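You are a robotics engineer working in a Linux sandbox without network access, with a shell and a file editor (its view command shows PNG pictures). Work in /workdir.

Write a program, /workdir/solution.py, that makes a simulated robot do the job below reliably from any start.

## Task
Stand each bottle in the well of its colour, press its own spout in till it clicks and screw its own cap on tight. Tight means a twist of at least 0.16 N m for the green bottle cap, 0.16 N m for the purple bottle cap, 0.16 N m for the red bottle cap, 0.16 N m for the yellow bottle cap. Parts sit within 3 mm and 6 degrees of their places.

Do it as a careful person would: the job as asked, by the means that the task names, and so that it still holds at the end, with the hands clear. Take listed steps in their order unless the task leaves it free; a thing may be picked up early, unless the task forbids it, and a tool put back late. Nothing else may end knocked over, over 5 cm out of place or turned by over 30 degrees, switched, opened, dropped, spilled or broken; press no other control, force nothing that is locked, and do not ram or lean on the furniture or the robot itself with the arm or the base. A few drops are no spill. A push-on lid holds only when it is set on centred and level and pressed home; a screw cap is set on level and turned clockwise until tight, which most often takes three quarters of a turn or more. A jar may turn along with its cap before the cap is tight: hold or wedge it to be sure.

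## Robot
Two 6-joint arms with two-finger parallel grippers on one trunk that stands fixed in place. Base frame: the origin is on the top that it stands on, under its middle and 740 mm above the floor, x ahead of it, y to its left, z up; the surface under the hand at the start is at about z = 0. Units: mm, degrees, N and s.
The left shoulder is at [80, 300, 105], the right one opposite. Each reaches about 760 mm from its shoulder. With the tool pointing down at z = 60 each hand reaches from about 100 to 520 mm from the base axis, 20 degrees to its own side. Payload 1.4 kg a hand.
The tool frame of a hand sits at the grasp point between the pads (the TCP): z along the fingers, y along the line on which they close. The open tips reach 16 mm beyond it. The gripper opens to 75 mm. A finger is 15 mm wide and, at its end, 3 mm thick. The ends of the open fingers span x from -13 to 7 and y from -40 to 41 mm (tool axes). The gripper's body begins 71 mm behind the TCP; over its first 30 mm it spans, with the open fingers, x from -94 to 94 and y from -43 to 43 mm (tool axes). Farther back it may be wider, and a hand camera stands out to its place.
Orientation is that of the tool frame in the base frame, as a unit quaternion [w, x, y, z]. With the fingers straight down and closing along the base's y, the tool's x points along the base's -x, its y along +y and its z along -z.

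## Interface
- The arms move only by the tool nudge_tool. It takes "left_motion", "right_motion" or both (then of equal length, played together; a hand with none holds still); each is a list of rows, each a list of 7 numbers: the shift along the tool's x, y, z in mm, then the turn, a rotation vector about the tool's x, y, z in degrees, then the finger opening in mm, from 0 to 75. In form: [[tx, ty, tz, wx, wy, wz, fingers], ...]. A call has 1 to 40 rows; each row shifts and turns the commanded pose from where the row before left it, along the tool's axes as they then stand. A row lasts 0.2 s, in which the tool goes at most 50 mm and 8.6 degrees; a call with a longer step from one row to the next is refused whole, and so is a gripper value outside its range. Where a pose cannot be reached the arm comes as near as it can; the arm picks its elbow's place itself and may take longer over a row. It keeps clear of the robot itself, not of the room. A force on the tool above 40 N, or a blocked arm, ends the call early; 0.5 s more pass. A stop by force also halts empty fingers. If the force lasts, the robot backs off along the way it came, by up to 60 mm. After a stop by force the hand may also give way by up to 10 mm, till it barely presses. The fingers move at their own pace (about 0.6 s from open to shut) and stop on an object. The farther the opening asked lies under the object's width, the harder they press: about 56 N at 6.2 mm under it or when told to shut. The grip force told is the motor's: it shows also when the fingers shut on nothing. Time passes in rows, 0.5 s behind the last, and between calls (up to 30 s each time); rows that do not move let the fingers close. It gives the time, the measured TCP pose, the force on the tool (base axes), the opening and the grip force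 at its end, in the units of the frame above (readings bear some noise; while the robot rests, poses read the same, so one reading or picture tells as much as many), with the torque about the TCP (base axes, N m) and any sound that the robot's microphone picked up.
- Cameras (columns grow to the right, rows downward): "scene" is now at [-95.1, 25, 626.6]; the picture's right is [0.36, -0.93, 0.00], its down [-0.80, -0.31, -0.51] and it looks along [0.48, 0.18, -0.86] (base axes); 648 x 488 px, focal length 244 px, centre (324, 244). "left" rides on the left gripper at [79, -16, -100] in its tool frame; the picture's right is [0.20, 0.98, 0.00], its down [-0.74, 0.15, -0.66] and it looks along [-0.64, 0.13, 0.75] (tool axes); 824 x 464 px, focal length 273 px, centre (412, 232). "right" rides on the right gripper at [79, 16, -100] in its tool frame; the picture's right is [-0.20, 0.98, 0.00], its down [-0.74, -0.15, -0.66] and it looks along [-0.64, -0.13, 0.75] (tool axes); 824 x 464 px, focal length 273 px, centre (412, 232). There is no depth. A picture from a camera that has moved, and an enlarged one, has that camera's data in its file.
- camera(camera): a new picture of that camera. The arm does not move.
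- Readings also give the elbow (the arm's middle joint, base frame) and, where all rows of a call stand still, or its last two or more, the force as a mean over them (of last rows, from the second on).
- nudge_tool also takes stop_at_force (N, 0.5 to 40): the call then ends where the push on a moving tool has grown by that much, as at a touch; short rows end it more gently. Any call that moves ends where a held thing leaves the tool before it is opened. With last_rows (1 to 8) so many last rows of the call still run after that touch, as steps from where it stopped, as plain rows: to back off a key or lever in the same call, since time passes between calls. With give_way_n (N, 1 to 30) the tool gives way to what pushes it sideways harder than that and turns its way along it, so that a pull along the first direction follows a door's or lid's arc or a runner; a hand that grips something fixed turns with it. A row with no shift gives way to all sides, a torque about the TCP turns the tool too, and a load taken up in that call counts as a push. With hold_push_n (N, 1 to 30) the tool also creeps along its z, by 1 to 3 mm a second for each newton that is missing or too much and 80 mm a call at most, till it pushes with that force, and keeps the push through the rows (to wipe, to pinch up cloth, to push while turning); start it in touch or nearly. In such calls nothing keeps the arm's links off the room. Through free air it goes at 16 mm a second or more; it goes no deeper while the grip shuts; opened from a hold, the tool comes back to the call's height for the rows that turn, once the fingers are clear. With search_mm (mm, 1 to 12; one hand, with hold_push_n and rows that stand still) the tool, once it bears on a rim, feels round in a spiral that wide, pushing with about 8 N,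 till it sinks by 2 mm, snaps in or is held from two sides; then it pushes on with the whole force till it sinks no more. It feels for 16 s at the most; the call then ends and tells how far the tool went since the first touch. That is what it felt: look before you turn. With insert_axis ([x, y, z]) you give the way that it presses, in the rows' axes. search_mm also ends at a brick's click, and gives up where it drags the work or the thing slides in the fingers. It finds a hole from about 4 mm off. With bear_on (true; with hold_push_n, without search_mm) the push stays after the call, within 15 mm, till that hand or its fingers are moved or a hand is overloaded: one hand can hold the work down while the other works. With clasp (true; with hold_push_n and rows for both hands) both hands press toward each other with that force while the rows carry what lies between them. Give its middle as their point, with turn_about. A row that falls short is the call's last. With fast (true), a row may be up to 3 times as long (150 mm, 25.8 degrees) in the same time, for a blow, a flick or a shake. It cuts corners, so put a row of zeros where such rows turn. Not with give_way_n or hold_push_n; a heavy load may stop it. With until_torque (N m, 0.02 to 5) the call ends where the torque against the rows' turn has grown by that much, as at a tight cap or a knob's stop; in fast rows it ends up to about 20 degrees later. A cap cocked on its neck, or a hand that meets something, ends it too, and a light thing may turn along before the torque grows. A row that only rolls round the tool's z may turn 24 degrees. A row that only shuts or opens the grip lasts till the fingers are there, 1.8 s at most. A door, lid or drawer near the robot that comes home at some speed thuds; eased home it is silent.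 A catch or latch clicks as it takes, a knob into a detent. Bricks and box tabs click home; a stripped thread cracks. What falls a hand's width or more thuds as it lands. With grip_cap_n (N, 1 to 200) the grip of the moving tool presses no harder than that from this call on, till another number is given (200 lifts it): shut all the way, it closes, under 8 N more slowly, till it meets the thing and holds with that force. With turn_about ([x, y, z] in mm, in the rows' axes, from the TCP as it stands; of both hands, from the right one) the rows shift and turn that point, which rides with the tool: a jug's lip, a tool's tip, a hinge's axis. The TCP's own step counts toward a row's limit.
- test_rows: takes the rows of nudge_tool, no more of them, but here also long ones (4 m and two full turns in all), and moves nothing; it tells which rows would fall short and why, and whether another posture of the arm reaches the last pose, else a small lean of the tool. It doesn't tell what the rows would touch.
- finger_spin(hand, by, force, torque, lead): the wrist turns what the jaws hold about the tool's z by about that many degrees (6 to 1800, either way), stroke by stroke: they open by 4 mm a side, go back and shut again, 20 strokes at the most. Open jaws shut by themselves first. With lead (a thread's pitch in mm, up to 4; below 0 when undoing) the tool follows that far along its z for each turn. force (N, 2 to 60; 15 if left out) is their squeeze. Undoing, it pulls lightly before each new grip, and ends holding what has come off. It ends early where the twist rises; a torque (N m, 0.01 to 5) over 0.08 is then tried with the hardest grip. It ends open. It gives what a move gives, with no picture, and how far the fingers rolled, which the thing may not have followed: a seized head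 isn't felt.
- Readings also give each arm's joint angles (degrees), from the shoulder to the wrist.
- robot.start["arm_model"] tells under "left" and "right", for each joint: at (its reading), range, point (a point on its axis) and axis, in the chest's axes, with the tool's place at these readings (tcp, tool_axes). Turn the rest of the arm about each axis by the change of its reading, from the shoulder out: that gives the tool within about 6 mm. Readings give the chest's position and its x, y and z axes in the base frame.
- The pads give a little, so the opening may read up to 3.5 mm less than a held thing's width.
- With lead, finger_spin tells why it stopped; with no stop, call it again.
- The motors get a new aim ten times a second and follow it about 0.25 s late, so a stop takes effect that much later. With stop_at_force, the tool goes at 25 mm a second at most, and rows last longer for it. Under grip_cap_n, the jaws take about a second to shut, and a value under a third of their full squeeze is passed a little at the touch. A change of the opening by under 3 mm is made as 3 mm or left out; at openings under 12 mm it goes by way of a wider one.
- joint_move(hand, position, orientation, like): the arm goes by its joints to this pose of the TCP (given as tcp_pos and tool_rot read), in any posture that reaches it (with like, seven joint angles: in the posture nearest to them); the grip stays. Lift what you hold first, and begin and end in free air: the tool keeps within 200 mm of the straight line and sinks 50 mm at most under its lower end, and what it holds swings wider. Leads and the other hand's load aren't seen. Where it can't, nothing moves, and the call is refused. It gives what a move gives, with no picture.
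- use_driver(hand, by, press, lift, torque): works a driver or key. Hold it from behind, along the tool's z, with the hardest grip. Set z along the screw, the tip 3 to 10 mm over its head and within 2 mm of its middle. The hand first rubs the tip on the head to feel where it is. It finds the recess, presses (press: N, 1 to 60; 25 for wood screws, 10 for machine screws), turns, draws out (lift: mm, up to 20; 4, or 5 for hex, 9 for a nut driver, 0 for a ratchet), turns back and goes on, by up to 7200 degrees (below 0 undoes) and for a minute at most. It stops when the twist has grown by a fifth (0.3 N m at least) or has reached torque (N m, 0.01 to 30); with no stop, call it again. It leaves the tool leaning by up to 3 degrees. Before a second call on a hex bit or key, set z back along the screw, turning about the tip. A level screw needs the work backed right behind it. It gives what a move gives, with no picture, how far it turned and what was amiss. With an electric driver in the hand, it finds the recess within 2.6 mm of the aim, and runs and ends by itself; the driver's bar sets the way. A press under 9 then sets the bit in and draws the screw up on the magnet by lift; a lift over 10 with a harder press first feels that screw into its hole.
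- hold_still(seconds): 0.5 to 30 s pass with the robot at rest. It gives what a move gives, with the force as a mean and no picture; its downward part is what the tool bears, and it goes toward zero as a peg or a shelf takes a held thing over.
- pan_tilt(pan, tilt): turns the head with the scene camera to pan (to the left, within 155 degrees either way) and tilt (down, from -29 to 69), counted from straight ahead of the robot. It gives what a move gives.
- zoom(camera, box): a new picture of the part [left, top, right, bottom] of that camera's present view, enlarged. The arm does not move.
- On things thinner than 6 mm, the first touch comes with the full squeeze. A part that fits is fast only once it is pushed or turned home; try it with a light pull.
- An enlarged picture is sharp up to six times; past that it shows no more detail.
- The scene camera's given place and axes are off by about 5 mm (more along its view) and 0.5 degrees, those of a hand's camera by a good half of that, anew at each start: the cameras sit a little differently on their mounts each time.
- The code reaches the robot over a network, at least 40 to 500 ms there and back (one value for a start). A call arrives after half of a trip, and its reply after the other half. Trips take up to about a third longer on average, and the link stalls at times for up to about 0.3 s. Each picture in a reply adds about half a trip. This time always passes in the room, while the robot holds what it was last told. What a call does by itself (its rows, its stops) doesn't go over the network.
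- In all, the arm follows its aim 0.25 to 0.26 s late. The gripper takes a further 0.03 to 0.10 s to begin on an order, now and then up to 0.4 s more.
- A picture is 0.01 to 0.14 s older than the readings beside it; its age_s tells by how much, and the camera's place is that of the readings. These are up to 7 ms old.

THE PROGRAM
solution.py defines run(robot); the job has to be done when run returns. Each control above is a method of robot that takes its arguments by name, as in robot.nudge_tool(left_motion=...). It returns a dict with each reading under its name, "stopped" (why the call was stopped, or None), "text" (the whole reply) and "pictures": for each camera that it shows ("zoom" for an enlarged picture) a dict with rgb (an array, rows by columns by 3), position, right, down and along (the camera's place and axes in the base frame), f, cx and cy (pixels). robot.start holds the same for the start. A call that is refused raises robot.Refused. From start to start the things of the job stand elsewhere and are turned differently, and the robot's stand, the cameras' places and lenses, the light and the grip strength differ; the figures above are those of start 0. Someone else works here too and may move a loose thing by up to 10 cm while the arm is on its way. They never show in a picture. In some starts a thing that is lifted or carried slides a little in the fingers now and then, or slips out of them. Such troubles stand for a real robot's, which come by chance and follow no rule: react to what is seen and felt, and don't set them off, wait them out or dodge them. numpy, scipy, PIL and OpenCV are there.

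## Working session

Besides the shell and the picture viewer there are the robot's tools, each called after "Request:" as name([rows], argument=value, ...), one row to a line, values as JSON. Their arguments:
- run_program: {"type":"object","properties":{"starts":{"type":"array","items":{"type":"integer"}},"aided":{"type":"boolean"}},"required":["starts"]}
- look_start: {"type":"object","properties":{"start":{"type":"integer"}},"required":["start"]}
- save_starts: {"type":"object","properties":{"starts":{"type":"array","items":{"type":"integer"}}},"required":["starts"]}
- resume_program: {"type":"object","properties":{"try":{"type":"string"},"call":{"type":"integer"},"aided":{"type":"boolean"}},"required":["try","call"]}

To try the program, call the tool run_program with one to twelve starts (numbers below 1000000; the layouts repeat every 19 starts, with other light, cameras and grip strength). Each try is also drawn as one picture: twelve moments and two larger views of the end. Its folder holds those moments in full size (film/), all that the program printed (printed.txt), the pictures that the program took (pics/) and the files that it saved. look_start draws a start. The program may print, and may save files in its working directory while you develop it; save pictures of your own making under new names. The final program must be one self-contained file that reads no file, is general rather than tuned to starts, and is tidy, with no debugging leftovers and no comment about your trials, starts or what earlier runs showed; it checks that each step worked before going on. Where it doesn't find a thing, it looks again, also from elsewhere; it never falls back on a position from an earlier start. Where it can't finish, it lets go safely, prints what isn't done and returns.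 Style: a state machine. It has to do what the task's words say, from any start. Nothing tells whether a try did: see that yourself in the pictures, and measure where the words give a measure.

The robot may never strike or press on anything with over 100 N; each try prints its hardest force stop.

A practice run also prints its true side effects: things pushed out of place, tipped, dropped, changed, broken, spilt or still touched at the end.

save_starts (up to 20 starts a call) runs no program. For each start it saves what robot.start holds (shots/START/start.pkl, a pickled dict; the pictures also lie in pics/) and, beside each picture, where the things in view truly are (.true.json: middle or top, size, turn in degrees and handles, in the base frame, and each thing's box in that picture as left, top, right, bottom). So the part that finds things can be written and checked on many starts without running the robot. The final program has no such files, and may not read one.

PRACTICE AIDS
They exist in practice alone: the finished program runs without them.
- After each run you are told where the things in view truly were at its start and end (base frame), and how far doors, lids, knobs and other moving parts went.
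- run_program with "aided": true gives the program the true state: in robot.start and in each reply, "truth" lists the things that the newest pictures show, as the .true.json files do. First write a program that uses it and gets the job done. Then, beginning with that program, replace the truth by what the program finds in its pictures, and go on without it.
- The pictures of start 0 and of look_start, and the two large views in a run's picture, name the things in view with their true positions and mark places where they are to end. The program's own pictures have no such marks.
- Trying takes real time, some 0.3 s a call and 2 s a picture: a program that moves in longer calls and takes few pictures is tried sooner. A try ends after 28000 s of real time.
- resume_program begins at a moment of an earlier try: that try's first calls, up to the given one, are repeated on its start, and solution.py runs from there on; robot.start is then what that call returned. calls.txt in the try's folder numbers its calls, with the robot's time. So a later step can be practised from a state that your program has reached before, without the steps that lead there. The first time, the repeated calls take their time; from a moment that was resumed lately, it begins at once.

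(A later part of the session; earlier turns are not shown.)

```bash
cd /workdir && cat src/30_vision.py
```

```text
# ---------------------------------------------------------------- vision

EDGE_NOISE = 0.2                # of an outline, per stretch of EDGE_STRETCH
EDGE_STRETCH = 8.0
EDGE_CONTRAST = 8.0             # the least step in colour across an edge
FIXED = np.full(6, 1e-3)        # spreads of a pose: three shifts, three turns
ON_TABLE = np.array([20, 20, 0.1, 0.1, 0.1, 20])
CUT_OFF = np.array([20, 20, 0.1, 0.1, 0.1, 0.5])                # seen in part, its turn doesn't show well
SEATED = np.array([0.7, 0.7, 0.2, 0.3, 0.3, 1.5])
ON_BOTTLE = np.array([1, 1, 5, 1, 1, 1e-3])
LEVEL = np.array([20, 20, 1e-3, 1e-3, 1e-3, 20])


def white_of(rgb):
    """The colour cast of a picture, from its bright grey parts."""
    pixels = rgb[::3, ::3].reshape(-1, 3).astype(np.float32) + 1
    high, low = pixels.max(1), pixels.min(1)
    grey = (high > 0.75 * np.percentile(high, 90)) & (high - low < 0.25 * high) & (high < 250)
    if grey.sum() < 100:
        return np.ones(3)
    return np.median(pixels[grey] / pixels[grey].mean(1, keepdims=True), 0)


def camera_pose(picture):
    axes = np.column_stack([picture['right'], picture['down'], picture['along']])
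    return make_pose(Rotation.from_matrix(axes), picture['position'])


def stitch(tiles):
    """Joins enlarged parts of one view into one picture."""
    cx, cy = (max(tile[key] for tile in tiles) for key in ('cx', 'cy'))
    corners = [(round(cy - tile['cy']), round(cx - tile['cx'])) for tile in tiles]
    height, width = tiles[0]['rgb'].shape[:2]
    rgb = np.zeros((*(np.max(corners, 0) + (height, width)), 3), np.uint8)
    for (top, left), tile in zip(corners, tiles):
        rgb[top:top + height, left:left + width] = tile['rgb']
    return dict(tiles[0], rgb=rgb, cx=cx, cy=cy)


def sample(image, pixels, how=cv2.INTER_LINEAR):
    pixels = pixels.astype(np.float32)
    return cv2.remap(image, pixels[..., 0], pixels[..., 1], how, borderMode=cv2.BORDER_REPLICATE)


class View:
    """A picture with its camera's pose and a colour label for each pixel."""

    def __init__(self, picture, white, pose):
        self.pose, self.f = pose, picture['f']
        self.centre = np.array([picture['cx'], picture['cy']]) - 0.5
        self.size = np.array(picture['rgb'].shape[1::-1])
        self.rgb = cv2.GaussianBlur(picture['rgb'] / np.float32(white), (0, 0), 0.7)
        hue, saturation, value = cv2.split(cv2.cvtColor(self.rgb, cv2.COLOR_RGB2HSV))
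        self.labels = np.where(value < 0.45 * np.percentile(value[::4, ::4], 80), DARK, PLAIN).astype(np.uint8)
        for bits, low, high, least in ((WOOD, 18, 40, 0.27), (1, 85, 135, 0.27), (2, 250, 330, 0.18),
                                       (4, 335, 370, 0.22), (8, 35.5, 55, 0.45)):
            self.labels[((hue - low) % 360 < high - low) & (saturation > least)
                        & (saturation * value > 12)] = bits

    def project(self, points):
        """Pixels and depths of points."""
        local = apply(inv(self.pose), points)
        depth = np.maximum(local[..., 2], 1e-3)
        return self.centre + self.f * local[..., :2] / depth[..., None], depth

    def in_front(self, piece):
        """The vertices of that part of a convex piece which is in front of the lens."""
        depth = apply(inv(self.pose), piece)[:, Z] - 10
        front, behind = np.flatnonzero(depth > 0), np.flatnonzero(depth <= 0)
        shares = depth[front, None] / (depth[front, None] - depth[behind])
        cuts = piece[front, None] + shares[..., None] * (piece[behind] - piece[front, None])
        return np.vstack([piece[front], cuts.reshape(-1, 3)])

    def shows(self, pixels, border=0):
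        return ((pixels >= border) & (pixels < self.size - 1 - border)).all(-1)

    def distance(self, thing):
        return norm(thing.middle - self.pose[:3, 3])

    def frames(self, thing):
        """Whether all of the thing is within the picture."""
        return self.shows(self.project(apply(thing.pose, np.vstack(thing.shape.pieces)))[0]).all()

    def cast(self, pixels, height):
        """Where the rays through pixels come down to a height."""
        rays = np.insert((pixels - self.centre) / self.f, 2, 1, 1) @ self.pose[:3, :3].T
        length = (height - self.pose[2, 3]) / np.minimum(rays[:, 2], -1e-3)
        return self.pose[:3, 3] + length[:, None] * rays

    def wipe(self, labels, faces, pose, margin):
        """Takes the labels of some faces out, where these are in the picture."""
        for pieces, bits in faces:
            for piece in pieces:
                pixels, depth = self.project(self.in_front(apply(pose, piece)))
                if len(pixels):
                    hull = cv2.convexHull(np.round(pixels).astype(np.int32))
                    mask = np.zeros_like(labels)
                    cv2.fillConvexPoly(mask, hull, bits)
                    cv2.polylines(mask, [hull], True, bits, 1 + min(99, int(2 * margin * self.f / depth.mean())))
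                    labels &= ~mask


def probe_counts(view, labels, thing, poses):
    """For each pose, how many probes fall on their labels, on bare background, and in sight at all."""
    table = thing.shape.probes
    wanted = np.where(table[:, 6] > 0, table[:, 6], thing.bits).astype(np.uint8)
    pixels, _ = view.project(apply(poses, table[:, :3]))
    eye = apply(inv(poses), view.pose[:3, 3])
    facing = (eye @ table[:, 3:6].T - (table[:, :3] * table[:, 3:6]).sum(1)) / norm(eye)[:, None]
    weights = np.where(table[:, 3:6].any(1), np.maximum(facing - 0.1, 0), 1)
    seen = sample(labels, pixels, cv2.INTER_NEAREST) * view.shows(pixels)
    met = seen & wanted > 0
    return (weights * met).sum(-1), (weights * (~met & (seen == PLAIN))).sum(-1), weights.sum(-1) + 1e-6


def probe_shares(view, labels, thing, pose):
    (met,), (bare,), (total,) = probe_counts(view, labels, thing, pose[None])
    return met / total, bare / total


def likely_poses(view, labels, thing, rest, pixels, tries, least):
    """Slides and turns the thing, resting as given, to the few places that suit this patch best."""
    table = thing.shape.probes
    anchors = table[table[:, 6] < PLAIN, :3]
    yaw = RNG.uniform(0, 360, tries)
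    anchor = apply(turn(Z, yaw) @ rest, RNG.choice(anchors, (tries, 1)))[:, 0]
    places = np.column_stack([(view.cast(RNG.choice(pixels, tries), anchor[:, 2]) - anchor)[:, :2], yaw])

    def poses(places):
        return shift(places[:, 0], places[:, 1]) @ turn(Z, places[:, 2]) @ rest

    def score(places):
        met, bare, total = probe_counts(view, labels, thing, poses(places))
        return (met - bare / 2) / (np.percentile(total, 90) + 1e-6)

    size = np.ptp(anchors, axis=0).max()
    scores = score(places)
    sector = (yaw // 45).astype(int)
    places = places[[np.where(sector == i, scores, -9).argmax() for i in range(8)]]
    for scale in (1, 0.7, 0.5, 0.35, 0.25):
        steps = RNG.normal(size=(len(places), 60, 3)) * [size**0.5, size**0.5, 110 / size**0.5] * scale * 0.7
        steps[:, 0] = 0
        tried = places[:, None] + steps
        scores = score(tried.reshape(-1, 3)).reshape(len(places), -1)
        places = tried[np.arange(len(places)), scores.argmax(1)]
    scores = scores.max(1)
    return [poses(places)[i] for i in np.argsort(-scores)[:4] if scores[i] > max(least, scores.max() - 0.15)]


def likely_step(view, things, covariance):
    """The step of the camera, within its doubt, that brings the things' probes onto their labels."""
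    root, best = np.linalg.cholesky(covariance), np.zeros(6)
    for scale in (1.3, 0.6, 0.4, 0.25, 0.15):
        tried = best + scale * RNG.normal(size=(800, 6))
        moves = inv(nudged(np.eye(4), tried @ root.T, view.pose[:3, 3]))
        costs = 0.15 * norm(tried)**2
        for thing in things:
            met, bare, _ = probe_counts(view, view.labels, thing, moves @ thing.pose)
            costs += (bare - met) * (0.3 if thing.colour else 1)
        best = tried[np.argsort(costs)[:6]].mean(0)
    return root @ best


def blobs(view, labels, bits, least_area):
    """The pixels of each patch of these labels that is large enough, in mm^2 on the table."""
    count, index, stats, middles = cv2.connectedComponentsWithStats((labels & bits > 0).astype(np.uint8))
    spots = view.cast(np.nan_to_num(middles), 15)
    area = stats[:, 4] * (view.project(spots)[1] / view.f)**2
    for i in 1 + np.flatnonzero(((area > least_area) & (stats[:, 4] > 20) & (norm(spots) < 1200))[1:]):
        left, top, width, height = stats[i, :4]
        yield np.argwhere(index[top:top + height, left:left + width] == i)[:, ::-1] + [left, top]


def covered(view, thing, pose, pixels):
    """The share of these pixels that the thing would cover."""
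    mask = np.full_like(view.labels, thing.bits)
    view.wipe(mask, thing.faces, pose, 1)
    return (mask[pixels[:, 1], pixels[:, 0]] == 0).mean()


def outline(view, pieces, blinds=()):
    """Points on the outline of convex pieces, with the outward direction in the picture."""
    hulls = []
    for piece in [*pieces, *blinds]:
        piece = view.in_front(piece)
        if len(piece):
            pixels = view.project(piece)[0]
            order = cv2.convexHull(pixels.astype(np.float32), returnPoints=False).ravel()
            sides = np.roll(pixels[order], -1, 0) - pixels[order]
            hulls.append((piece[order], pixels[order], sides[:, ::-1] * [1, -1] / (norm(sides)[:, None] + 1e-9)))
    points, normals = [np.zeros((0, 3))], [np.zeros((0, 2))]
    for corners, _, outward in hulls[:max(0, len(hulls) - len(blinds))]:
        sides = np.roll(corners, -1, 0) - corners
        ends = np.cumsum(norm(sides))
        along = np.arange(0.5, ends[-1], 1.0)
        i = np.searchsorted(ends, along)
        on = corners[i] + sides[i] * (1 - (ends[i] - along) / norm(sides)[i])[:, None]
        pixels = view.project(on)[0]
        free = view.shows(pixels, 4)
        for other, other_pixels, other_outward in hulls:
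            if other is not corners:
                free &= ((pixels + outward[i]) @ other_outward.T - (other_pixels * other_outward).sum(1)).max(1) > 0.5
        points.append(on[free])
        normals.append(outward[i][free])
    return np.vstack(points), np.vstack(normals)


def find_edges(view, bits, pixels, normals, reach):
    """How far out along each normal the labels end, in pixels; NaN where no clear edge is near."""
    rows = np.arange(len(pixels))
    steps = np.arange(-np.ceil(reach) - 2, np.ceil(reach) + 3)
    labels = sample(view.labels, pixels[:, None] + steps[:, None] * normals[:, None], cv2.INTER_NEAREST)
    inside = labels & bits > 0
    ends = inside[:, :-3] & inside[:, 1:-2] & ~inside[:, 2:-1] & ~inside[:, 3:] & (labels[:, 3:] > 0)
    nearest = np.where(ends, np.abs(steps[1:-2] + 0.5), np.inf).argmin(1)
    coarse = steps[nearest + 1] + 0.5
    fine = np.arange(-3.5, 3.6, 0.5)
    line = pixels[:, None] + (coarse[:, None] + fine)[..., None] * normals[:, None]
    colours = sum(sample(view.rgb, line + aside * normals[:, None, ::-1] * [1, -1]) for aside in (-1, 0, 1))
    slope = norm(colours[:, 2:] - colours[:, :-2])
    peak = slope[:, 1:-1].argmax(1) + 1
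    before, top, after = (slope[rows, peak + i] for i in (-1, 0, 1))
    vertex = np.clip(0.5 * (before - after) / np.minimum(before - 2 * top + after, -1e-6), -1, 1)
    clear = ends[rows, nearest] & (norm(colours[:, 0] - colours[:, -1]) > 3 * EDGE_CONTRAST)
    return np.where(clear, coarse + fine[peak + 1] + 0.5 * vertex, np.nan)


def outline_misses(view, thing, pose, reach):
    """Outline points, the way outward at each, the gap to the edge, and whether nothing hides it."""
    found = [np.zeros((0, 8))]
    for pieces, bits in thing.faces:
        points, normals = outline(view, [apply(pose, piece) for piece in pieces],
                                  [apply(pose, piece) for piece in thing.blinds])
        if len(points):
            pixels, depth = view.project(points)
            gaps = find_edges(view, bits, pixels, normals, 1 + reach * view.f / np.median(depth))
            lean = -(normals * (pixels - view.centre)).sum(1) / view.f
            ways = np.column_stack([normals, lean]) @ view.pose[:3, :3].T
            within = sample(view.labels, (pixels - 2 * normals)[None], cv2.INTER_NEAREST)[0]
            found.append(np.column_stack([points, ways, gaps * depth / view.f, within & (bits | PLAIN) > 0]))
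    found = np.vstack(found)
    return found[:, :3], found[:, 3:6], found[:, 6], found[:, 7]


class Fit:
    """Moves a camera and things, each within its spread, till outlines lie on the picture's edges.

    `poses` and `agreement` (the share of the outline that was met) follow the order of
    `guesses`, which are (thing, pose, spread); `step` and `covariance` are the camera's.
    """

    def __init__(self, view, guesses, camera_covariance=np.diag(FIXED**2), reaches=(5, 3, 2, 1, 1),
                 first=np.zeros(6)):
        start = view.pose
        self.poses = [pose for _, pose, _ in guesses]
        pivots = [start[:3, 3]] + [apply(pose, thing.shape.middle) for thing, pose, _ in guesses]
        prior = np.diag(np.concatenate([np.zeros(6)] + [spread**-2.0 for _, _, spread in guesses]))
        prior[:6, :6] = inv(camera_covariance)
        steps = np.append(first, np.zeros(len(prior) - 6))
        view.pose = nudged(start, first, pivots[0])
        for reach in reaches:
            rows, gaps, self.agreement = [np.zeros((0, len(prior)))], [[]], []
            for i, (thing, _, _) in enumerate(guesses, 1):
                points, ways, gap, in_sight = outline_misses(view, thing, self.poses[i - 1], reach)
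                row = np.zeros((len(gap), len(prior)))
                for k, sign in ((0, -1), (i, 1)):
                    lever = points - pivots[k] - steps[6 * k:6 * k + 3]
                    row[:, 6 * k:6 * k + 6] = sign * np.hstack([ways, np.radians(np.cross(lever, ways))])
                slack = 0.5 + 0.5 * view.project(pivots[i])[1] / view.f
                self.agreement.append(np.nansum(np.exp(-0.5 * (gap / slack)**2)) / max((0.5 + 0.5 * in_sight).sum(), 50))
                rows.append(row[np.isfinite(gap)])
                gaps.append(gap[np.isfinite(gap)])
            rows, gaps, change = np.vstack(rows), np.concatenate(gaps), np.zeros(len(prior))
            for tolerance in reach * np.array([1, 0.5, 0.3, 0.3]):
                weights = 1 / (1 + ((gaps - rows @ change) / tolerance)**2)**2
                weights /= EDGE_STRETCH * max(EDGE_NOISE, reach / 8)**2
                information = prior + rows.T @ (weights[:, None] * rows)
                change = np.linalg.solve(information, rows.T @ (weights * gaps) - prior @ steps)
            steps += change
            view.pose, *self.poses = (nudged(pose, step, pivot) for pose, step, pivot in zip(
                [start] + [pose for _, pose, _ in guesses], steps.reshape(-1, 6), pivots))
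        self.step, self.covariance = steps[:6], inv(information)[:6, :6]
        self.camera, view.pose = view.pose, start


def rib_contrast(view, cap, pose):
    """Above 0 if the cap's ribs are at the end that this pose takes for the open one."""
    eye = apply(inv(pose), view.pose[:3, 3])
    angle = np.arctan2(eye[1], eye[0]) + np.radians(np.arange(-51, 52, 1.5))
    roughness = []
    for heights in (np.arange(3, 19), np.arange(26, 42)):
        points = np.column_stack([np.tile(16 * np.cos(angle), 16), np.tile(16 * np.sin(angle), 16),
                                  np.repeat(heights, len(angle))])
        pixels = view.project(apply(pose, points))[0].reshape(16, -1, 2)
        own = (sample(view.labels, pixels, cv2.INTER_NEAREST) == cap.bits) & view.shows(pixels)
        lines = sample(view.rgb, pixels).sum(2).reshape(2, 8, -1).mean(1)
        own = own.reshape(2, 8, -1).all(1)
        bends = np.abs(lines[:, :-8] - 2 * lines[:, 4:-4] + lines[:, 8:])[own[:, :-8] & own[:, 4:-4] & own[:, 8:]]
        if len(bends) < 30:
            return 0.0
        roughness.append(np.percentile(bends, 60) + 1)
    return np.log(roughness[0] / roughness[1])


def take_picture(robot, camera, pose, points=None, margin=0.0):
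    """A camera's whole picture, or the part that shows the points with a margin, enlarged."""
    if points is None:
        return robot.camera(camera=camera)['pictures'][camera]
    whole = robot.start['pictures'][camera]
    size = np.array(whole['rgb'].shape[1::-1])
    local = apply(inv(pose), np.atleast_2d(points))
    depth = np.maximum(local[:, 2:], 30)
    low, high = (np.clip(size / 2 + whole['f'] * (local[:, :2] + way) / depth, 0, size) for way in (-margin, margin))
    low, high = low.min(0), high.max(0)
    half = size / 2 * np.clip(((high - low) / size).max(), 1 / 6, 1)
    middle = np.clip((low + high) / 2, half, size - half)
    return robot.zoom(camera=camera, box=[round(edge) for edge in (*(middle - half), *(middle + half))])['pictures']['zoom']
```

```bash
cd /workdir && cat src/40_world.py src/50_arm.py
```

```text
# ---------------------------------------------------------------- what is where

def flipped(part, pose):
    """The same outline with the two ends changed over."""
    return pose @ shift(z=part.shape.height) @ turn(X, 180)


class World:
    def __init__(self):
        self.rack, self.board, self.leaflet = Thing('rack'), Thing('board'), Thing('leaflet')
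        self.parts = {(kind, colour): Thing(kind, colour)
                      for kind in ('bottle', 'cap', 'spout') for colour in COLOURS}
        self.wells = {}

    def things(self):
        return [thing for thing in (self.rack, self.board, self.leaflet, *self.parts.values())
                if thing.pose is not None]

    def missing(self):
        return [thing for thing in (self.rack, self.leaflet, *self.parts.values()) if thing.pose is None]

    def obstacles(self):
        """The things to keep off with their poses, the missing ones where they were last."""
        return {thing: thing.last_pose if thing.pose is None else thing.pose for thing in self.things() + self.missing()}

    def of_kind(self, kind):
        return [self.parts[kind, colour] for colour in COLOURS]

    def due(self):
        """The parts whose turn it is: the bottles, then their spouts, then their caps."""
        colours = list(COLOURS)
        for kind in ('bottle', 'spout', 'cap'):
            parts = [self.parts[kind, colour] for colour in colours]
            if any(part.pending and (part.pose is not None or part.searches < 3) for part in parts):
                return [part for part in parts if part.pending]
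            colours = [part.colour for part in parts if part.done]
        return []

    def seat(self, part):
        """The pose in which a part comes to rest at its place, before it is pressed or screwed."""
        bottle = self.parts['bottle', part.colour]
        base = bottle.pose if bottle.placed and part is not bottle else self.rack.pose @ self.wells[part.colour]
        return base @ shift(z=RESTS_AT[part.kind])

    def place(self, part, spin):
        """Notes that a part has gone to its place."""
        part.pose, part.placed = self.seat(part) @ spin, True
        if part.kind == 'bottle':
            sunk = RACK_TOP - WELL_FLOOR + 1
            self.wells[part.colour] = self.wells[part.colour] @ spin
            part.faces = [([prism(18, 18, 2.4, sunk, 69.5)], part.bits)]
            part.blinds = [*part.blinds, prism(18.3, 18.3, 2.4, 0, sunk + 0.5)]
        if part.kind == 'spout':
            part.faces = [(part.shape.pieces[1:], part.bits)]

    def in_the_way(self, part):
        """Whether a loose part lies in this one's place."""
        seat = apply(self.seat(part), part.shape.middle)
        return any(other is not part and other.pose is not None and not other.placed
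                   and norm((other.middle - seat)[:2]) < 35 for other in self.parts.values())

    def floor(self, point):
        """The height of what a thing at this point would rest on."""
        x, y, _ = np.abs(apply(inv(self.rack.pose), point))
        if x < 145 and y < 34:
            return WELL_FLOOR if y < 19 and np.abs(x - np.array(WELL_X)).min() < 19 else RACK_TOP
        if self.board.pose is not None and (np.abs(apply(inv(self.board.pose), point))[:2] < (100, 25)).all():
            return self.board.shape.height
        return 0.0

    def find_fixtures(self, view):
        """Finds the rack with the colours of its wells, the leaflet and the spout board."""
        labels = view.labels.copy()
        for thing, bits, least in ((self.rack, WOOD | PAINT, 0.8), (self.leaflet, WOOD | PAINT, 0.7),
                                   (self.board, WOOD, 0.7)):
            patches = blobs(view, labels, bits, 1000) if thing.pose is None else ()
            found = [pose for pixels in patches
                     for pose in likely_poses(view, labels, thing, np.eye(4), pixels, 4000, least)]
            if found:
                thing.pose = max(found, key=lambda pose: probe_shares(view, labels, thing, pose)[0])
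                if thing is not self.leaflet:
                    thing.pose = Fit(view, [(thing, thing.pose, LEVEL)], reaches=(8, 5, 3, 2, 1)).poses[0]
                if thing is self.rack:
                    self.read_tags(view)
            if thing.pose is not None:
                view.wipe(labels, thing.faces, thing.pose, 3)

    def read_tags(self, view):
        points = apply(self.rack.pose @ shift(WELL_X), grid(np.arange(-20, 21, 4), [26, 30], [RACK_TOP]))
        seen = sample(view.labels, view.project(points)[0], cv2.INTER_NEAREST)
        order = max(permutations(COLOURS), key=lambda order: sum(
            (row == COLOURS[colour]).sum() for row, colour in zip(seen, order)))
        self.wells = {colour: shift(x, 0, WELL_FLOOR) for colour, x in zip(order, WELL_X)}
        self.rack.faces[1:] = [([TAG + [x, 0, 0]], COLOURS[colour]) for colour, x in zip(order, WELL_X)]

    def search(self, view, labels, part, pixels):
        """The best way in which the part could lie or stand to make this patch, with a mark.

        The coarser the picture, the more the usual way to rest and the last known one are favoured.
        """
        coarse = np.clip(view.project(view.cast(pixels[:1], 15)[0])[1] / view.f - 0.5, 0, 0.5)
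        guesses = [] if part.pose is None else [(part.pose, 0.3 * coarse + 0.02)]
        for height in (0.0, WELL_FLOOR, self.board.shape.height, RACK_TOP):
            if any(self.floor(point) == height for point in view.cast(RNG.choice(pixels, 12), height + 16)):
                for rest, bonus in zip(part.shape.rests, (0.3 * coarse * (height == 0), 0, -0.08, -0.08)):
                    poses = likely_poses(view, labels, part, shift(z=height) @ rest, pixels, 1500, 0.3)
                    guesses += [(pose, bonus) for pose in poses if self.floor(apply(pose, part.shape.middle)) == height]
        best = 0.0, None
        for pose, bonus in guesses:
            fit = Fit(view, [(part, pose, ON_TABLE)], reaches=(3, 2, 1, 1))
            met, bare = probe_shares(view, labels, part, fit.poses[0])
            explained = covered(view, part, fit.poses[0], pixels)
            mark = fit.agreement[0] + (met + explained) / 2 - bare + bonus
            if met > 0.4 and bare < 0.25 and explained > 0.55 and fit.agreement[0] > 0.25 and mark > best[0]:
                best = mark, fit.poses[0]
        return best

    def unhidden(self, view, part):
        """The picture's labels, taken out where nearer parts of other colours may hide this one."""
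        labels = view.labels.copy()
        for other in self.things():
            if other.colour not in (None, part.colour) and view.distance(other) < view.distance(part):
                view.wipe(labels, [([*other.shape.pieces, *other.shape.blinds], 255)], other.pose, 1.5)
        return labels

    def find_on_bottle(self, view, part):
        """Sees whether a spout or cap that was given up sits on its bottle after all."""
        self.place(part, np.eye(4))
        fit = Fit(view, [(part, part.pose, ON_BOTTLE)], reaches=(3, 2, 1))
        if fit.agreement[0] < 0.45 or probe_shares(view, view.labels, part, fit.poses[0])[0] < 0.55:
            part.forget()

    def could_be_at(self, part, point):
        on_table = (np.abs(apply(inv(self.rack.pose), point)[:2]) < TABLE).all()
        return on_table and (part.pose is None or norm(point - part.middle) < 160)

    def seek(self, view, labels, part):
        """The best mark and pose for a part among the patches that nothing else explains."""
        unexplained = labels.copy()
        if self.leaflet.pose is not None:
            view.wipe(unexplained, self.leaflet.faces, self.leaflet.pose, 3)
        found = [self.search(view, labels, part, pixels)
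                 for pixels in blobs(view, unexplained, part.bits, part.shape.radius * part.shape.height / 4)
                 if self.could_be_at(part, view.cast(pixels, part.shape.height / 2).mean(0))]
        mark, pose = max(found, key=lambda hit: hit[0], default=(0, None))
        return (mark, pose) if mark > 0.9 and self.could_be_at(part, apply(pose, part.shape.middle)) else (0, None)

    def share_out(self, view, labels, rivals):
        """Gives the patches of one colour to these parts, the best match first. Returns those that get none."""
        while rivals:
            hits = {part: self.seek(view, labels, part) for part in rivals}
            winner = max(rivals, key=lambda part: hits[part][0])
            if hits[winner][1] is None:
                break
            self.record(view, winner, hits[winner][1])
            view.wipe(labels, winner.faces, winner.pose, 2)
            rivals = [part for part in rivals if part is not winner]
            for part in rivals:
                if part.pose is not None and norm((part.middle - winner.middle)[:2]) < 20:
                    part.forget()
        return rivals

    def update(self, view, doubted=None, within=np.inf):
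        """Finds the loose parts again: first where they were, else round about.

        Parts beyond the given distance are left alone. A doubted part is searched for afresh if all of it is
        in the picture, and given up if its place is bare. A missing part casts doubt on the others of its colour.
        """
        labels = view.labels.copy()
        view.wipe(labels, self.rack.faces, self.rack.pose, 2)
        short = {thing.colour for thing in self.missing()}
        doubts = [doubted] + [part for part in self.things() if part.colour and part.colour in short and not part.placed
                              and view.distance(part) < min(within, 0.8 * part.seen_from)]
        lost = []
        for part in self.parts.values():
            if part.pose is None and part.tries and part.kind != 'bottle' and self.parts['bottle', part.colour].placed:
                self.find_on_bottle(view, part)
            if part.pose is None or part in doubts and view.frames(part):
                lost.append(part)
            elif part.placed or view.distance(part) > within or self.confirm(view, part):
                view.wipe(labels, part.faces, part.pose, 2)
            else:
                lost.append(part)
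        for colour in COLOURS:
            for part in self.share_out(view, labels, [part for part in lost if part.colour == colour]):
                if part in doubts and part.pose is not None and not self.confirm(view, part):
                    part.forget()

    def sight(self, view, doubt, within=0.0, rack_spread=FIXED):
        """Fits the camera together with all that is in plain sight, and keeps the poses within a distance."""
        guesses = []
        for thing in self.things():
            if thing is self.rack:
                guesses.append((thing, thing.pose, rack_spread))
            elif thing.placed and thing.kind == 'bottle':
                guesses.append((thing, self.seat(thing), SEATED))
            elif thing.held is None and not thing.placed and thing is not self.leaflet:
                if probe_shares(view, view.labels, thing, thing.pose)[0] > 0.2:
                    guesses.append((thing, thing.pose, ON_TABLE if view.frames(thing) else CUT_OFF))
        fit = Fit(view, guesses, doubt, (3, 2, 1))
        guesses = [guess for guess, agreement in zip(guesses, fit.agreement)
                   if agreement > (0.2 if guess[0].placed or guess[0] is self.rack else 0.45)]
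        fit = Fit(view, guesses, doubt, (3, 2, 1, 0.6), fit.step)
        for (thing, _, _), pose in zip(guesses, fit.poses):
            if view.distance(thing) < within:
                for part in self.parts.values():
                    if thing.placed and part.placed and part.colour == thing.colour and part is not thing:
                        part.pose = pose @ inv(thing.pose) @ part.pose
                thing.pose = pose
        return fit

    def confirm(self, view, part):
        """Whether the picture shows the part where it was, or hides that place."""
        there = probe_shares(view, view.labels, part, part.pose)[1] < 0.25
        if not there or view.distance(part) < 1.5 * part.seen_from:
            fit = Fit(view, [(part, part.pose, ON_TABLE)], reaches=(5, 3, 2, 1))
            if fit.agreement[0] > 0.6 and probe_shares(view, view.labels, part, fit.poses[0])[0] > 0.85:
                self.record(view, part, fit.poses[0])
                return True
        return there or probe_shares(view, self.unhidden(view, part), part, part.pose)[1] < 0.25

    def record(self, view, part, pose):
        """Notes a part's pose; which end of a cap is open rests on all the pictures of it."""
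        if part.kind == 'cap':
            agrees = 0
            if part.pose is not None and norm(part.middle - apply(pose, part.shape.middle)) < 20:
                agrees = np.round(part.pose[:3, 2] @ pose[:3, 2])
            evidence = rib_contrast(view, part, pose) + agrees * min(part.evidence, 0.6)
            pose, part.evidence = (pose if evidence >= 0 else flipped(part, pose)), abs(evidence)
        part.pose = pose
        part.seen_from = view.distance(part)


# ---------------------------------------------------------------- an arm

LOWEST = np.array([-140, -30, -71, -86.5, -80, -115])           # joint limits, with some reserve
HIGHEST = np.array([140, 112, 80, 86.5, 80, 115])
STIFFNESS = np.array([80, 80, 80, 10, 10, 10])                  # of the joints, N m / rad
STRETCHED = -60.0                                               # with a straighter elbow the arm is unsteady
FOLDED = np.array([0, -20, 12, 82, 0, 0])
SWINGS = np.array([58, 45, 30, 15, 0])                          # outward, to park a folded arm
OPEN = 75.0
MOUNT_DOUBT = np.diag([4, 4, 4, 0.3, 0.3, 0.3])**2

# How far an arm may truly be from its readings: its stand, its joints' zeros, its hand, three
# sags under its own weight, and what changes from one posture to the next.
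ERROR_SPREAD = np.array([12, 12, 4, 0.6, 0.6, 1, 0.5, 1, 1, 3, 3, 3, 3, 3, 3, 1, 1, 1, 0.3, 0.7, 0.4,
                         0.5, 0.5, 0.5, 0.12, 0.12, 0.12])
STAND, ZEROS, HAND, SAG, PASSING = (slice(*ends) for ends in ((0, 6), (6, 12), (12, 18), (18, 21), (21, 27)))


def finger_pieces(width, back=-4.0):
    """The two fingers as convex pieces in the tool's frame, from their tips to z = back."""
    thick, edge = 2.7 + 0.168 * (16 - back), -4.3 - 0.907 * (16 - back)
    corners = np.array([[7, 0, 15.1], [6.1, 0, 16], [6.1, 2.7, 16], [7, 2.7, 15.1], [-4.3, 0, 16], [-4.3, 2.7, 16],
                        [7, 0, back], [7, thick, back], [edge, 0, back], [edge, thick - 1, back]])
    return [(corners + [0, width / 2, 0]) * [1, side, 1] for side in (1, -1)]


def joint_reserve(q):
    return np.nan_to_num(np.minimum(q - LOWEST, HIGHEST - q).min(-1), nan=-99)


def raised(tools, rise, back):
    """The tool lifted, and by a share of that drawn back."""
    way = np.array([0, 0, 1]) - back * tools[..., :3, Z] * [1, 1, 0]
    return shift(*np.moveaxis(way * np.asarray(rise)[..., None], -1, 0)) @ tools


class Arm:
    """Moves one arm, and learns from its camera where its hand truly is."""

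    def __init__(self, robot, side):
        self.robot, self.side = robot, side
        self.sign = 1 if side == 'left' else -1
        self.base = shift(60, 300 * self.sign, 105)
        self.note(robot.start)
        self.aim = self.reading                                 # the commanded pose
        self.aim_known = True
        self.bias = np.zeros(6)                                 # what the joints' aims must lead by
        self.opening, self.heard = OPEN, ''
        self.first_q = self.q
        self.parkings = FOLDED + np.outer(self.sign * SWINGS, np.eye(6)[0])
        self.parking = self.parkings[0]
        picture = robot.start['pictures'][side]
        self.mount = self.given_mount = inv(self.reading) @ camera_pose(picture)
        self.white = white_of(picture['rgb'])
        self.errors, self.covariance = np.zeros(len(ERROR_SPREAD)), np.diag(ERROR_SPREAD**2)
        self.mount_known = self.calibrated = False
        self.calibrations = 0

    def note(self, reply):
        rotation = Rotation.from_quat(np.roll(reply[self.side + '_tool_rot'], -1))
        self.reply, self.reading = reply, make_pose(rotation, reply[self.side + '_tcp_pos'])

    @property
    def q(self):
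        return solve_chain(inv(self.base) @ self.reading)

    @property
    def pose(self):
        return self.tool(self.q)

    @property
    def aimed_q(self):
        return solve_chain(inv(self.base) @ self.aim)

    @property
    def width(self):
        return self.reply[self.side + '_grip_width']

    @property
    def parked(self):
        return np.abs(self.q - self.parking).max() < 5

    def joint_errors(self, q, errors):
        shoulder, pitch, yaw = np.radians([q[..., 1], q[..., 1:4].sum(-1), q[..., 4]])
        sag = np.zeros_like(q)
        sag[..., [1, 3, 4]] = np.stack([np.sin(shoulder), np.cos(pitch) * np.cos(yaw), np.sin(pitch) * np.sin(yaw)], -1)
        return errors[ZEROS] + sag * np.insert(errors[SAG], [0, 1, 3], 0)

    def frames(self, q, errors=None):
        """The true frames of upper arm, forearm, wrist and tool at these joint readings."""
        errors = self.errors if errors is None else errors
        *links, tool = self.base @ twist(errors[STAND]) @ np.array(chain(q + self.joint_errors(q, errors)))
        return *links, tool @ twist(errors[HAND] + errors[PASSING])

    def tool(self, q, errors=None):
        return self.frames(q, errors)[3]

    def solids(self, q):
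        upper, fore, _, tool = self.frames(q)
        return [solid(60, 60, 0, 320, 60, upper), solid(165, 45, -40, 105, 0, fore @ shift(125)),
                solid(105, 65, -270, 18, 0, tool @ shift(-5))]

    def joints(self, pose):
        """The joint readings at which the tool truly has this pose."""
        stand, hand = self.base @ twist(self.errors[STAND]), twist(self.errors[HAND] + self.errors[PASSING])
        q = solve_chain(inv(stand) @ pose @ inv(hand))
        return q - self.joint_errors(q - self.joint_errors(q, self.errors), self.errors)

    def camera_doubt(self, q):
        """How the camera's pose depends on the arm's errors, and its covariance."""
        poses = np.array([self.tool(q, self.errors + step) @ self.mount
                          for step in np.vstack([0 * self.errors, 0.01 * np.eye(len(self.errors))])])
        slope = untwist(poses[1:] @ inv(poses[0]))
        slope[:, :3] = poses[1:, :3, 3] - poses[0, :3, 3]
        slope = slope.T / 0.01
        return slope, slope @ self.covariance @ slope.T

    def forget_posture(self):
        self.errors[PASSING] = self.covariance[PASSING] = self.covariance[:, PASSING] = 0
        drift = 0.0002 * ERROR_SPREAD**2
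        drift[PASSING] = ERROR_SPREAD[PASSING]**2
        self.covariance += np.diag(drift)

    def learn(self, fit):
        """Takes in where a picture showed the camera to be (a Kalman update)."""
        slope, doubt = self.camera_doubt(self.q)
        gain = self.covariance @ slope.T @ inv(doubt)
        self.errors += gain @ fit.step
        self.covariance -= gain @ (doubt - fit.covariance) @ gain.T

    def find_mount(self):
        """Finds how the camera sits on the hand from the fingertips' outline, if that is clear."""
        fingers = Thing('fingers')
        fingers.faces = [(finger_pieces(self.width, -25), DARK)]
        picture = take_picture(self.robot, self.side, self.mount, np.vstack(finger_pieces(self.width, 6)), 7)
        view = View(picture, self.white, self.mount)
        fits = [Fit(view, [(fingers, np.eye(4), FIXED)], MOUNT_DOUBT, (4, 3, 2, 1, 0.5, 0.5), first)
                for first in np.vstack([np.zeros(6), 4 * np.eye(6)[:3], -4 * np.eye(6)[:3]])]
        best = max(fits, key=lambda fit: fit.agreement[0])
        if best.agreement[0] > 0.6:
            self.mount, self.mount_known = best.camera, True

    def sees(self, q, point):
        """In which of the postures the point is well within the camera's picture."""
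        x, y, z = apply(inv(self.tool(q) @ self.mount), point).T
        return (np.abs(x) < 1.3 * z) & (np.abs(y) < 0.7 * z)

    def view(self, points=None, margin=0.0):
        """A picture from the hand, enlarged to the given points and a margin round them."""
        picture = take_picture(self.robot, self.side, self.pose @ self.mount, points, margin)
        self.reading = camera_pose(picture) @ inv(self.given_mount)
        view = View(picture, self.white, self.pose @ self.mount)
        view.wipe(view.labels, [(finger_pieces(self.width, -50), DARK | PLAIN)], self.pose, 1)
        return view

    def command(self, path, openings=None, **options):
        """Sends joint aims, one to a row. Says whether all rows were played."""
        poses = self.base @ chain(path)[3]
        openings = np.broadcast_to(self.opening if openings is None else openings, len(poses))
        self.opening = float(openings[-1])
        steps = untwist(inv(np.concatenate([[self.aim], poses[:-1]])) @ poses)
        rows = np.column_stack([steps, openings]).tolist()
        for first in range(0, len(rows), 40):
            self.note(self.robot.nudge_tool(**{self.side + '_motion': rows[first:first + 40]}, **options))
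            self.heard += self.reply.get('heard') or ''
            if self.reply['stopped'] or any('out of reach' in key for key in self.reply):
                self.aim, self.aim_known = self.reading, False
                return False
        self.aim = poses[-1]
        return True

    def rows_through(self, corners, pace=25.0):
        """Joint aims from the present one through the corners, at most `pace` mm apart."""
        rows = [self.aimed_q]
        for corner in corners:
            poses = chain(np.linspace(rows[-1], corner, 9))[3]
            steps = untwist(inv(poses[:-1]) @ poses[1:])
            count = 8 * max(norm(steps[:, :3]).max() / pace, norm(steps[:, 3:]).max() / 7.5)
            count = max(count, np.abs(corner - rows[-1]).max() / 7.5, 1)
            rows += list(np.linspace(rows[-1], corner, int(np.ceil(count)) + 1)[1:])
        return np.array(rows[1:])

    def move(self, corners, pace=25.0):
        if joint_reserve(np.array(corners)).min() < -5:
            raise Trouble(f'a pose is out of the {self.side} arm\'s reach')
        if not self.command(self.rows_through(list(corners) + [corners[-1]], pace)):
            raise Trouble(f'the {self.side} arm was stopped: {self.reply["stopped"] or "out of reach"}')

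    def follow(self, path, pace=25.0):
        """Travels along a planned way, resting a moment at each corner."""
        self.bias = np.zeros(6)
        self.move(np.repeat(path, 2, 0), pace)
        if not self.aim_known:
            goal = self.base @ chain(path[-1])[3]
            self.note(self.robot.joint_move(
                hand=self.side, position=goal[:3, 3].tolist(),
                orientation=np.roll(Rotation.from_matrix(goal[:3, :3]).as_quat(), 1).tolist()))
            self.aim, self.aim_known = goal, True

    def slide(self, goal, pace=8.0):
        """Moves the tool along a straight line."""
        start = self.tool(self.aimed_q - self.bias)
        step = untwist(inv(start) @ goal)
        if norm(step[:3]) > 90 or norm(step[3:]) > 20:
            raise Trouble(f'the {self.side} hand is not where it should be')
        shares = np.linspace(0, 1, int(norm(step[:3]) / pace) + 2)[1:]
        self.move(self.joints(np.array([start @ twist(share * step) for share in shares])) + self.bias, 2 * pace)

    def settle(self, goal, tolerance, tries=8):
        """Works the tool onto a pose against the joints' friction, by damped least squares."""
        weights = np.array([1, 1, 1, 3, 3, 3])
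        for _ in range(tries):
            miss = untwist(inv(self.pose) @ goal)
            if norm(miss[:3]) < tolerance and norm(miss[3:]) < 0.7:
                break
            slope = weights * untwist(inv(self.pose) @ self.tool(self.q + 0.01 * np.eye(6))) / 0.01
            step = np.linalg.solve(slope @ slope.T + 0.5 * np.eye(6), slope @ (weights * miss))
            self.bias = np.clip(self.bias + 0.6 * step / max(1, np.abs(step).max() / 2), -2.5, 2.5)
            self.move([self.joints(goal) + self.bias])

    def lead_for(self, q, force):
        """How far the joints' aims must lead for the tool to push with this force."""
        moved = self.tool(q + 0.01 * np.eye(6))[:, :3, 3] - self.tool(q)[:3, 3]
        return np.degrees(np.asarray(force) @ (moved.T / np.radians(0.01) / 1000) / STIFFNESS)

    def twist_about(self, point):
        """The torque that the hand feels about the vertical through a point."""
        lever = (self.pose[:3, 3] - point) / 1000
        return self.reply[self.side + '_moment'][Z] + np.cross(lever, self.reply[self.side + '_mean force'])[Z]

    def relax(self):
        """Takes the aim back to where the hand is, so that it doesn't jump when it lets go."""
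        self.bias = np.zeros(6)
        self.move([self.q])

    def lift(self):
        """Goes up from wherever the hand is, or up and back, as far as it can reach."""
        start = max(self.pose, self.tool(self.aimed_q - self.bias), key=lambda pose: pose[Z, 3])
        for rise, back in grid([35, 15], [0, 0.5, 1.5]):
            goal = raised(start, rise, back)
            if joint_reserve(self.joints(goal)) > -1.5:
                return self.slide(goal)

    def grip(self, opening, **options):
        if abs(opening - self.opening) > 2.9 or options:
            self.command([self.aimed_q] * 3, opening, **options)
```

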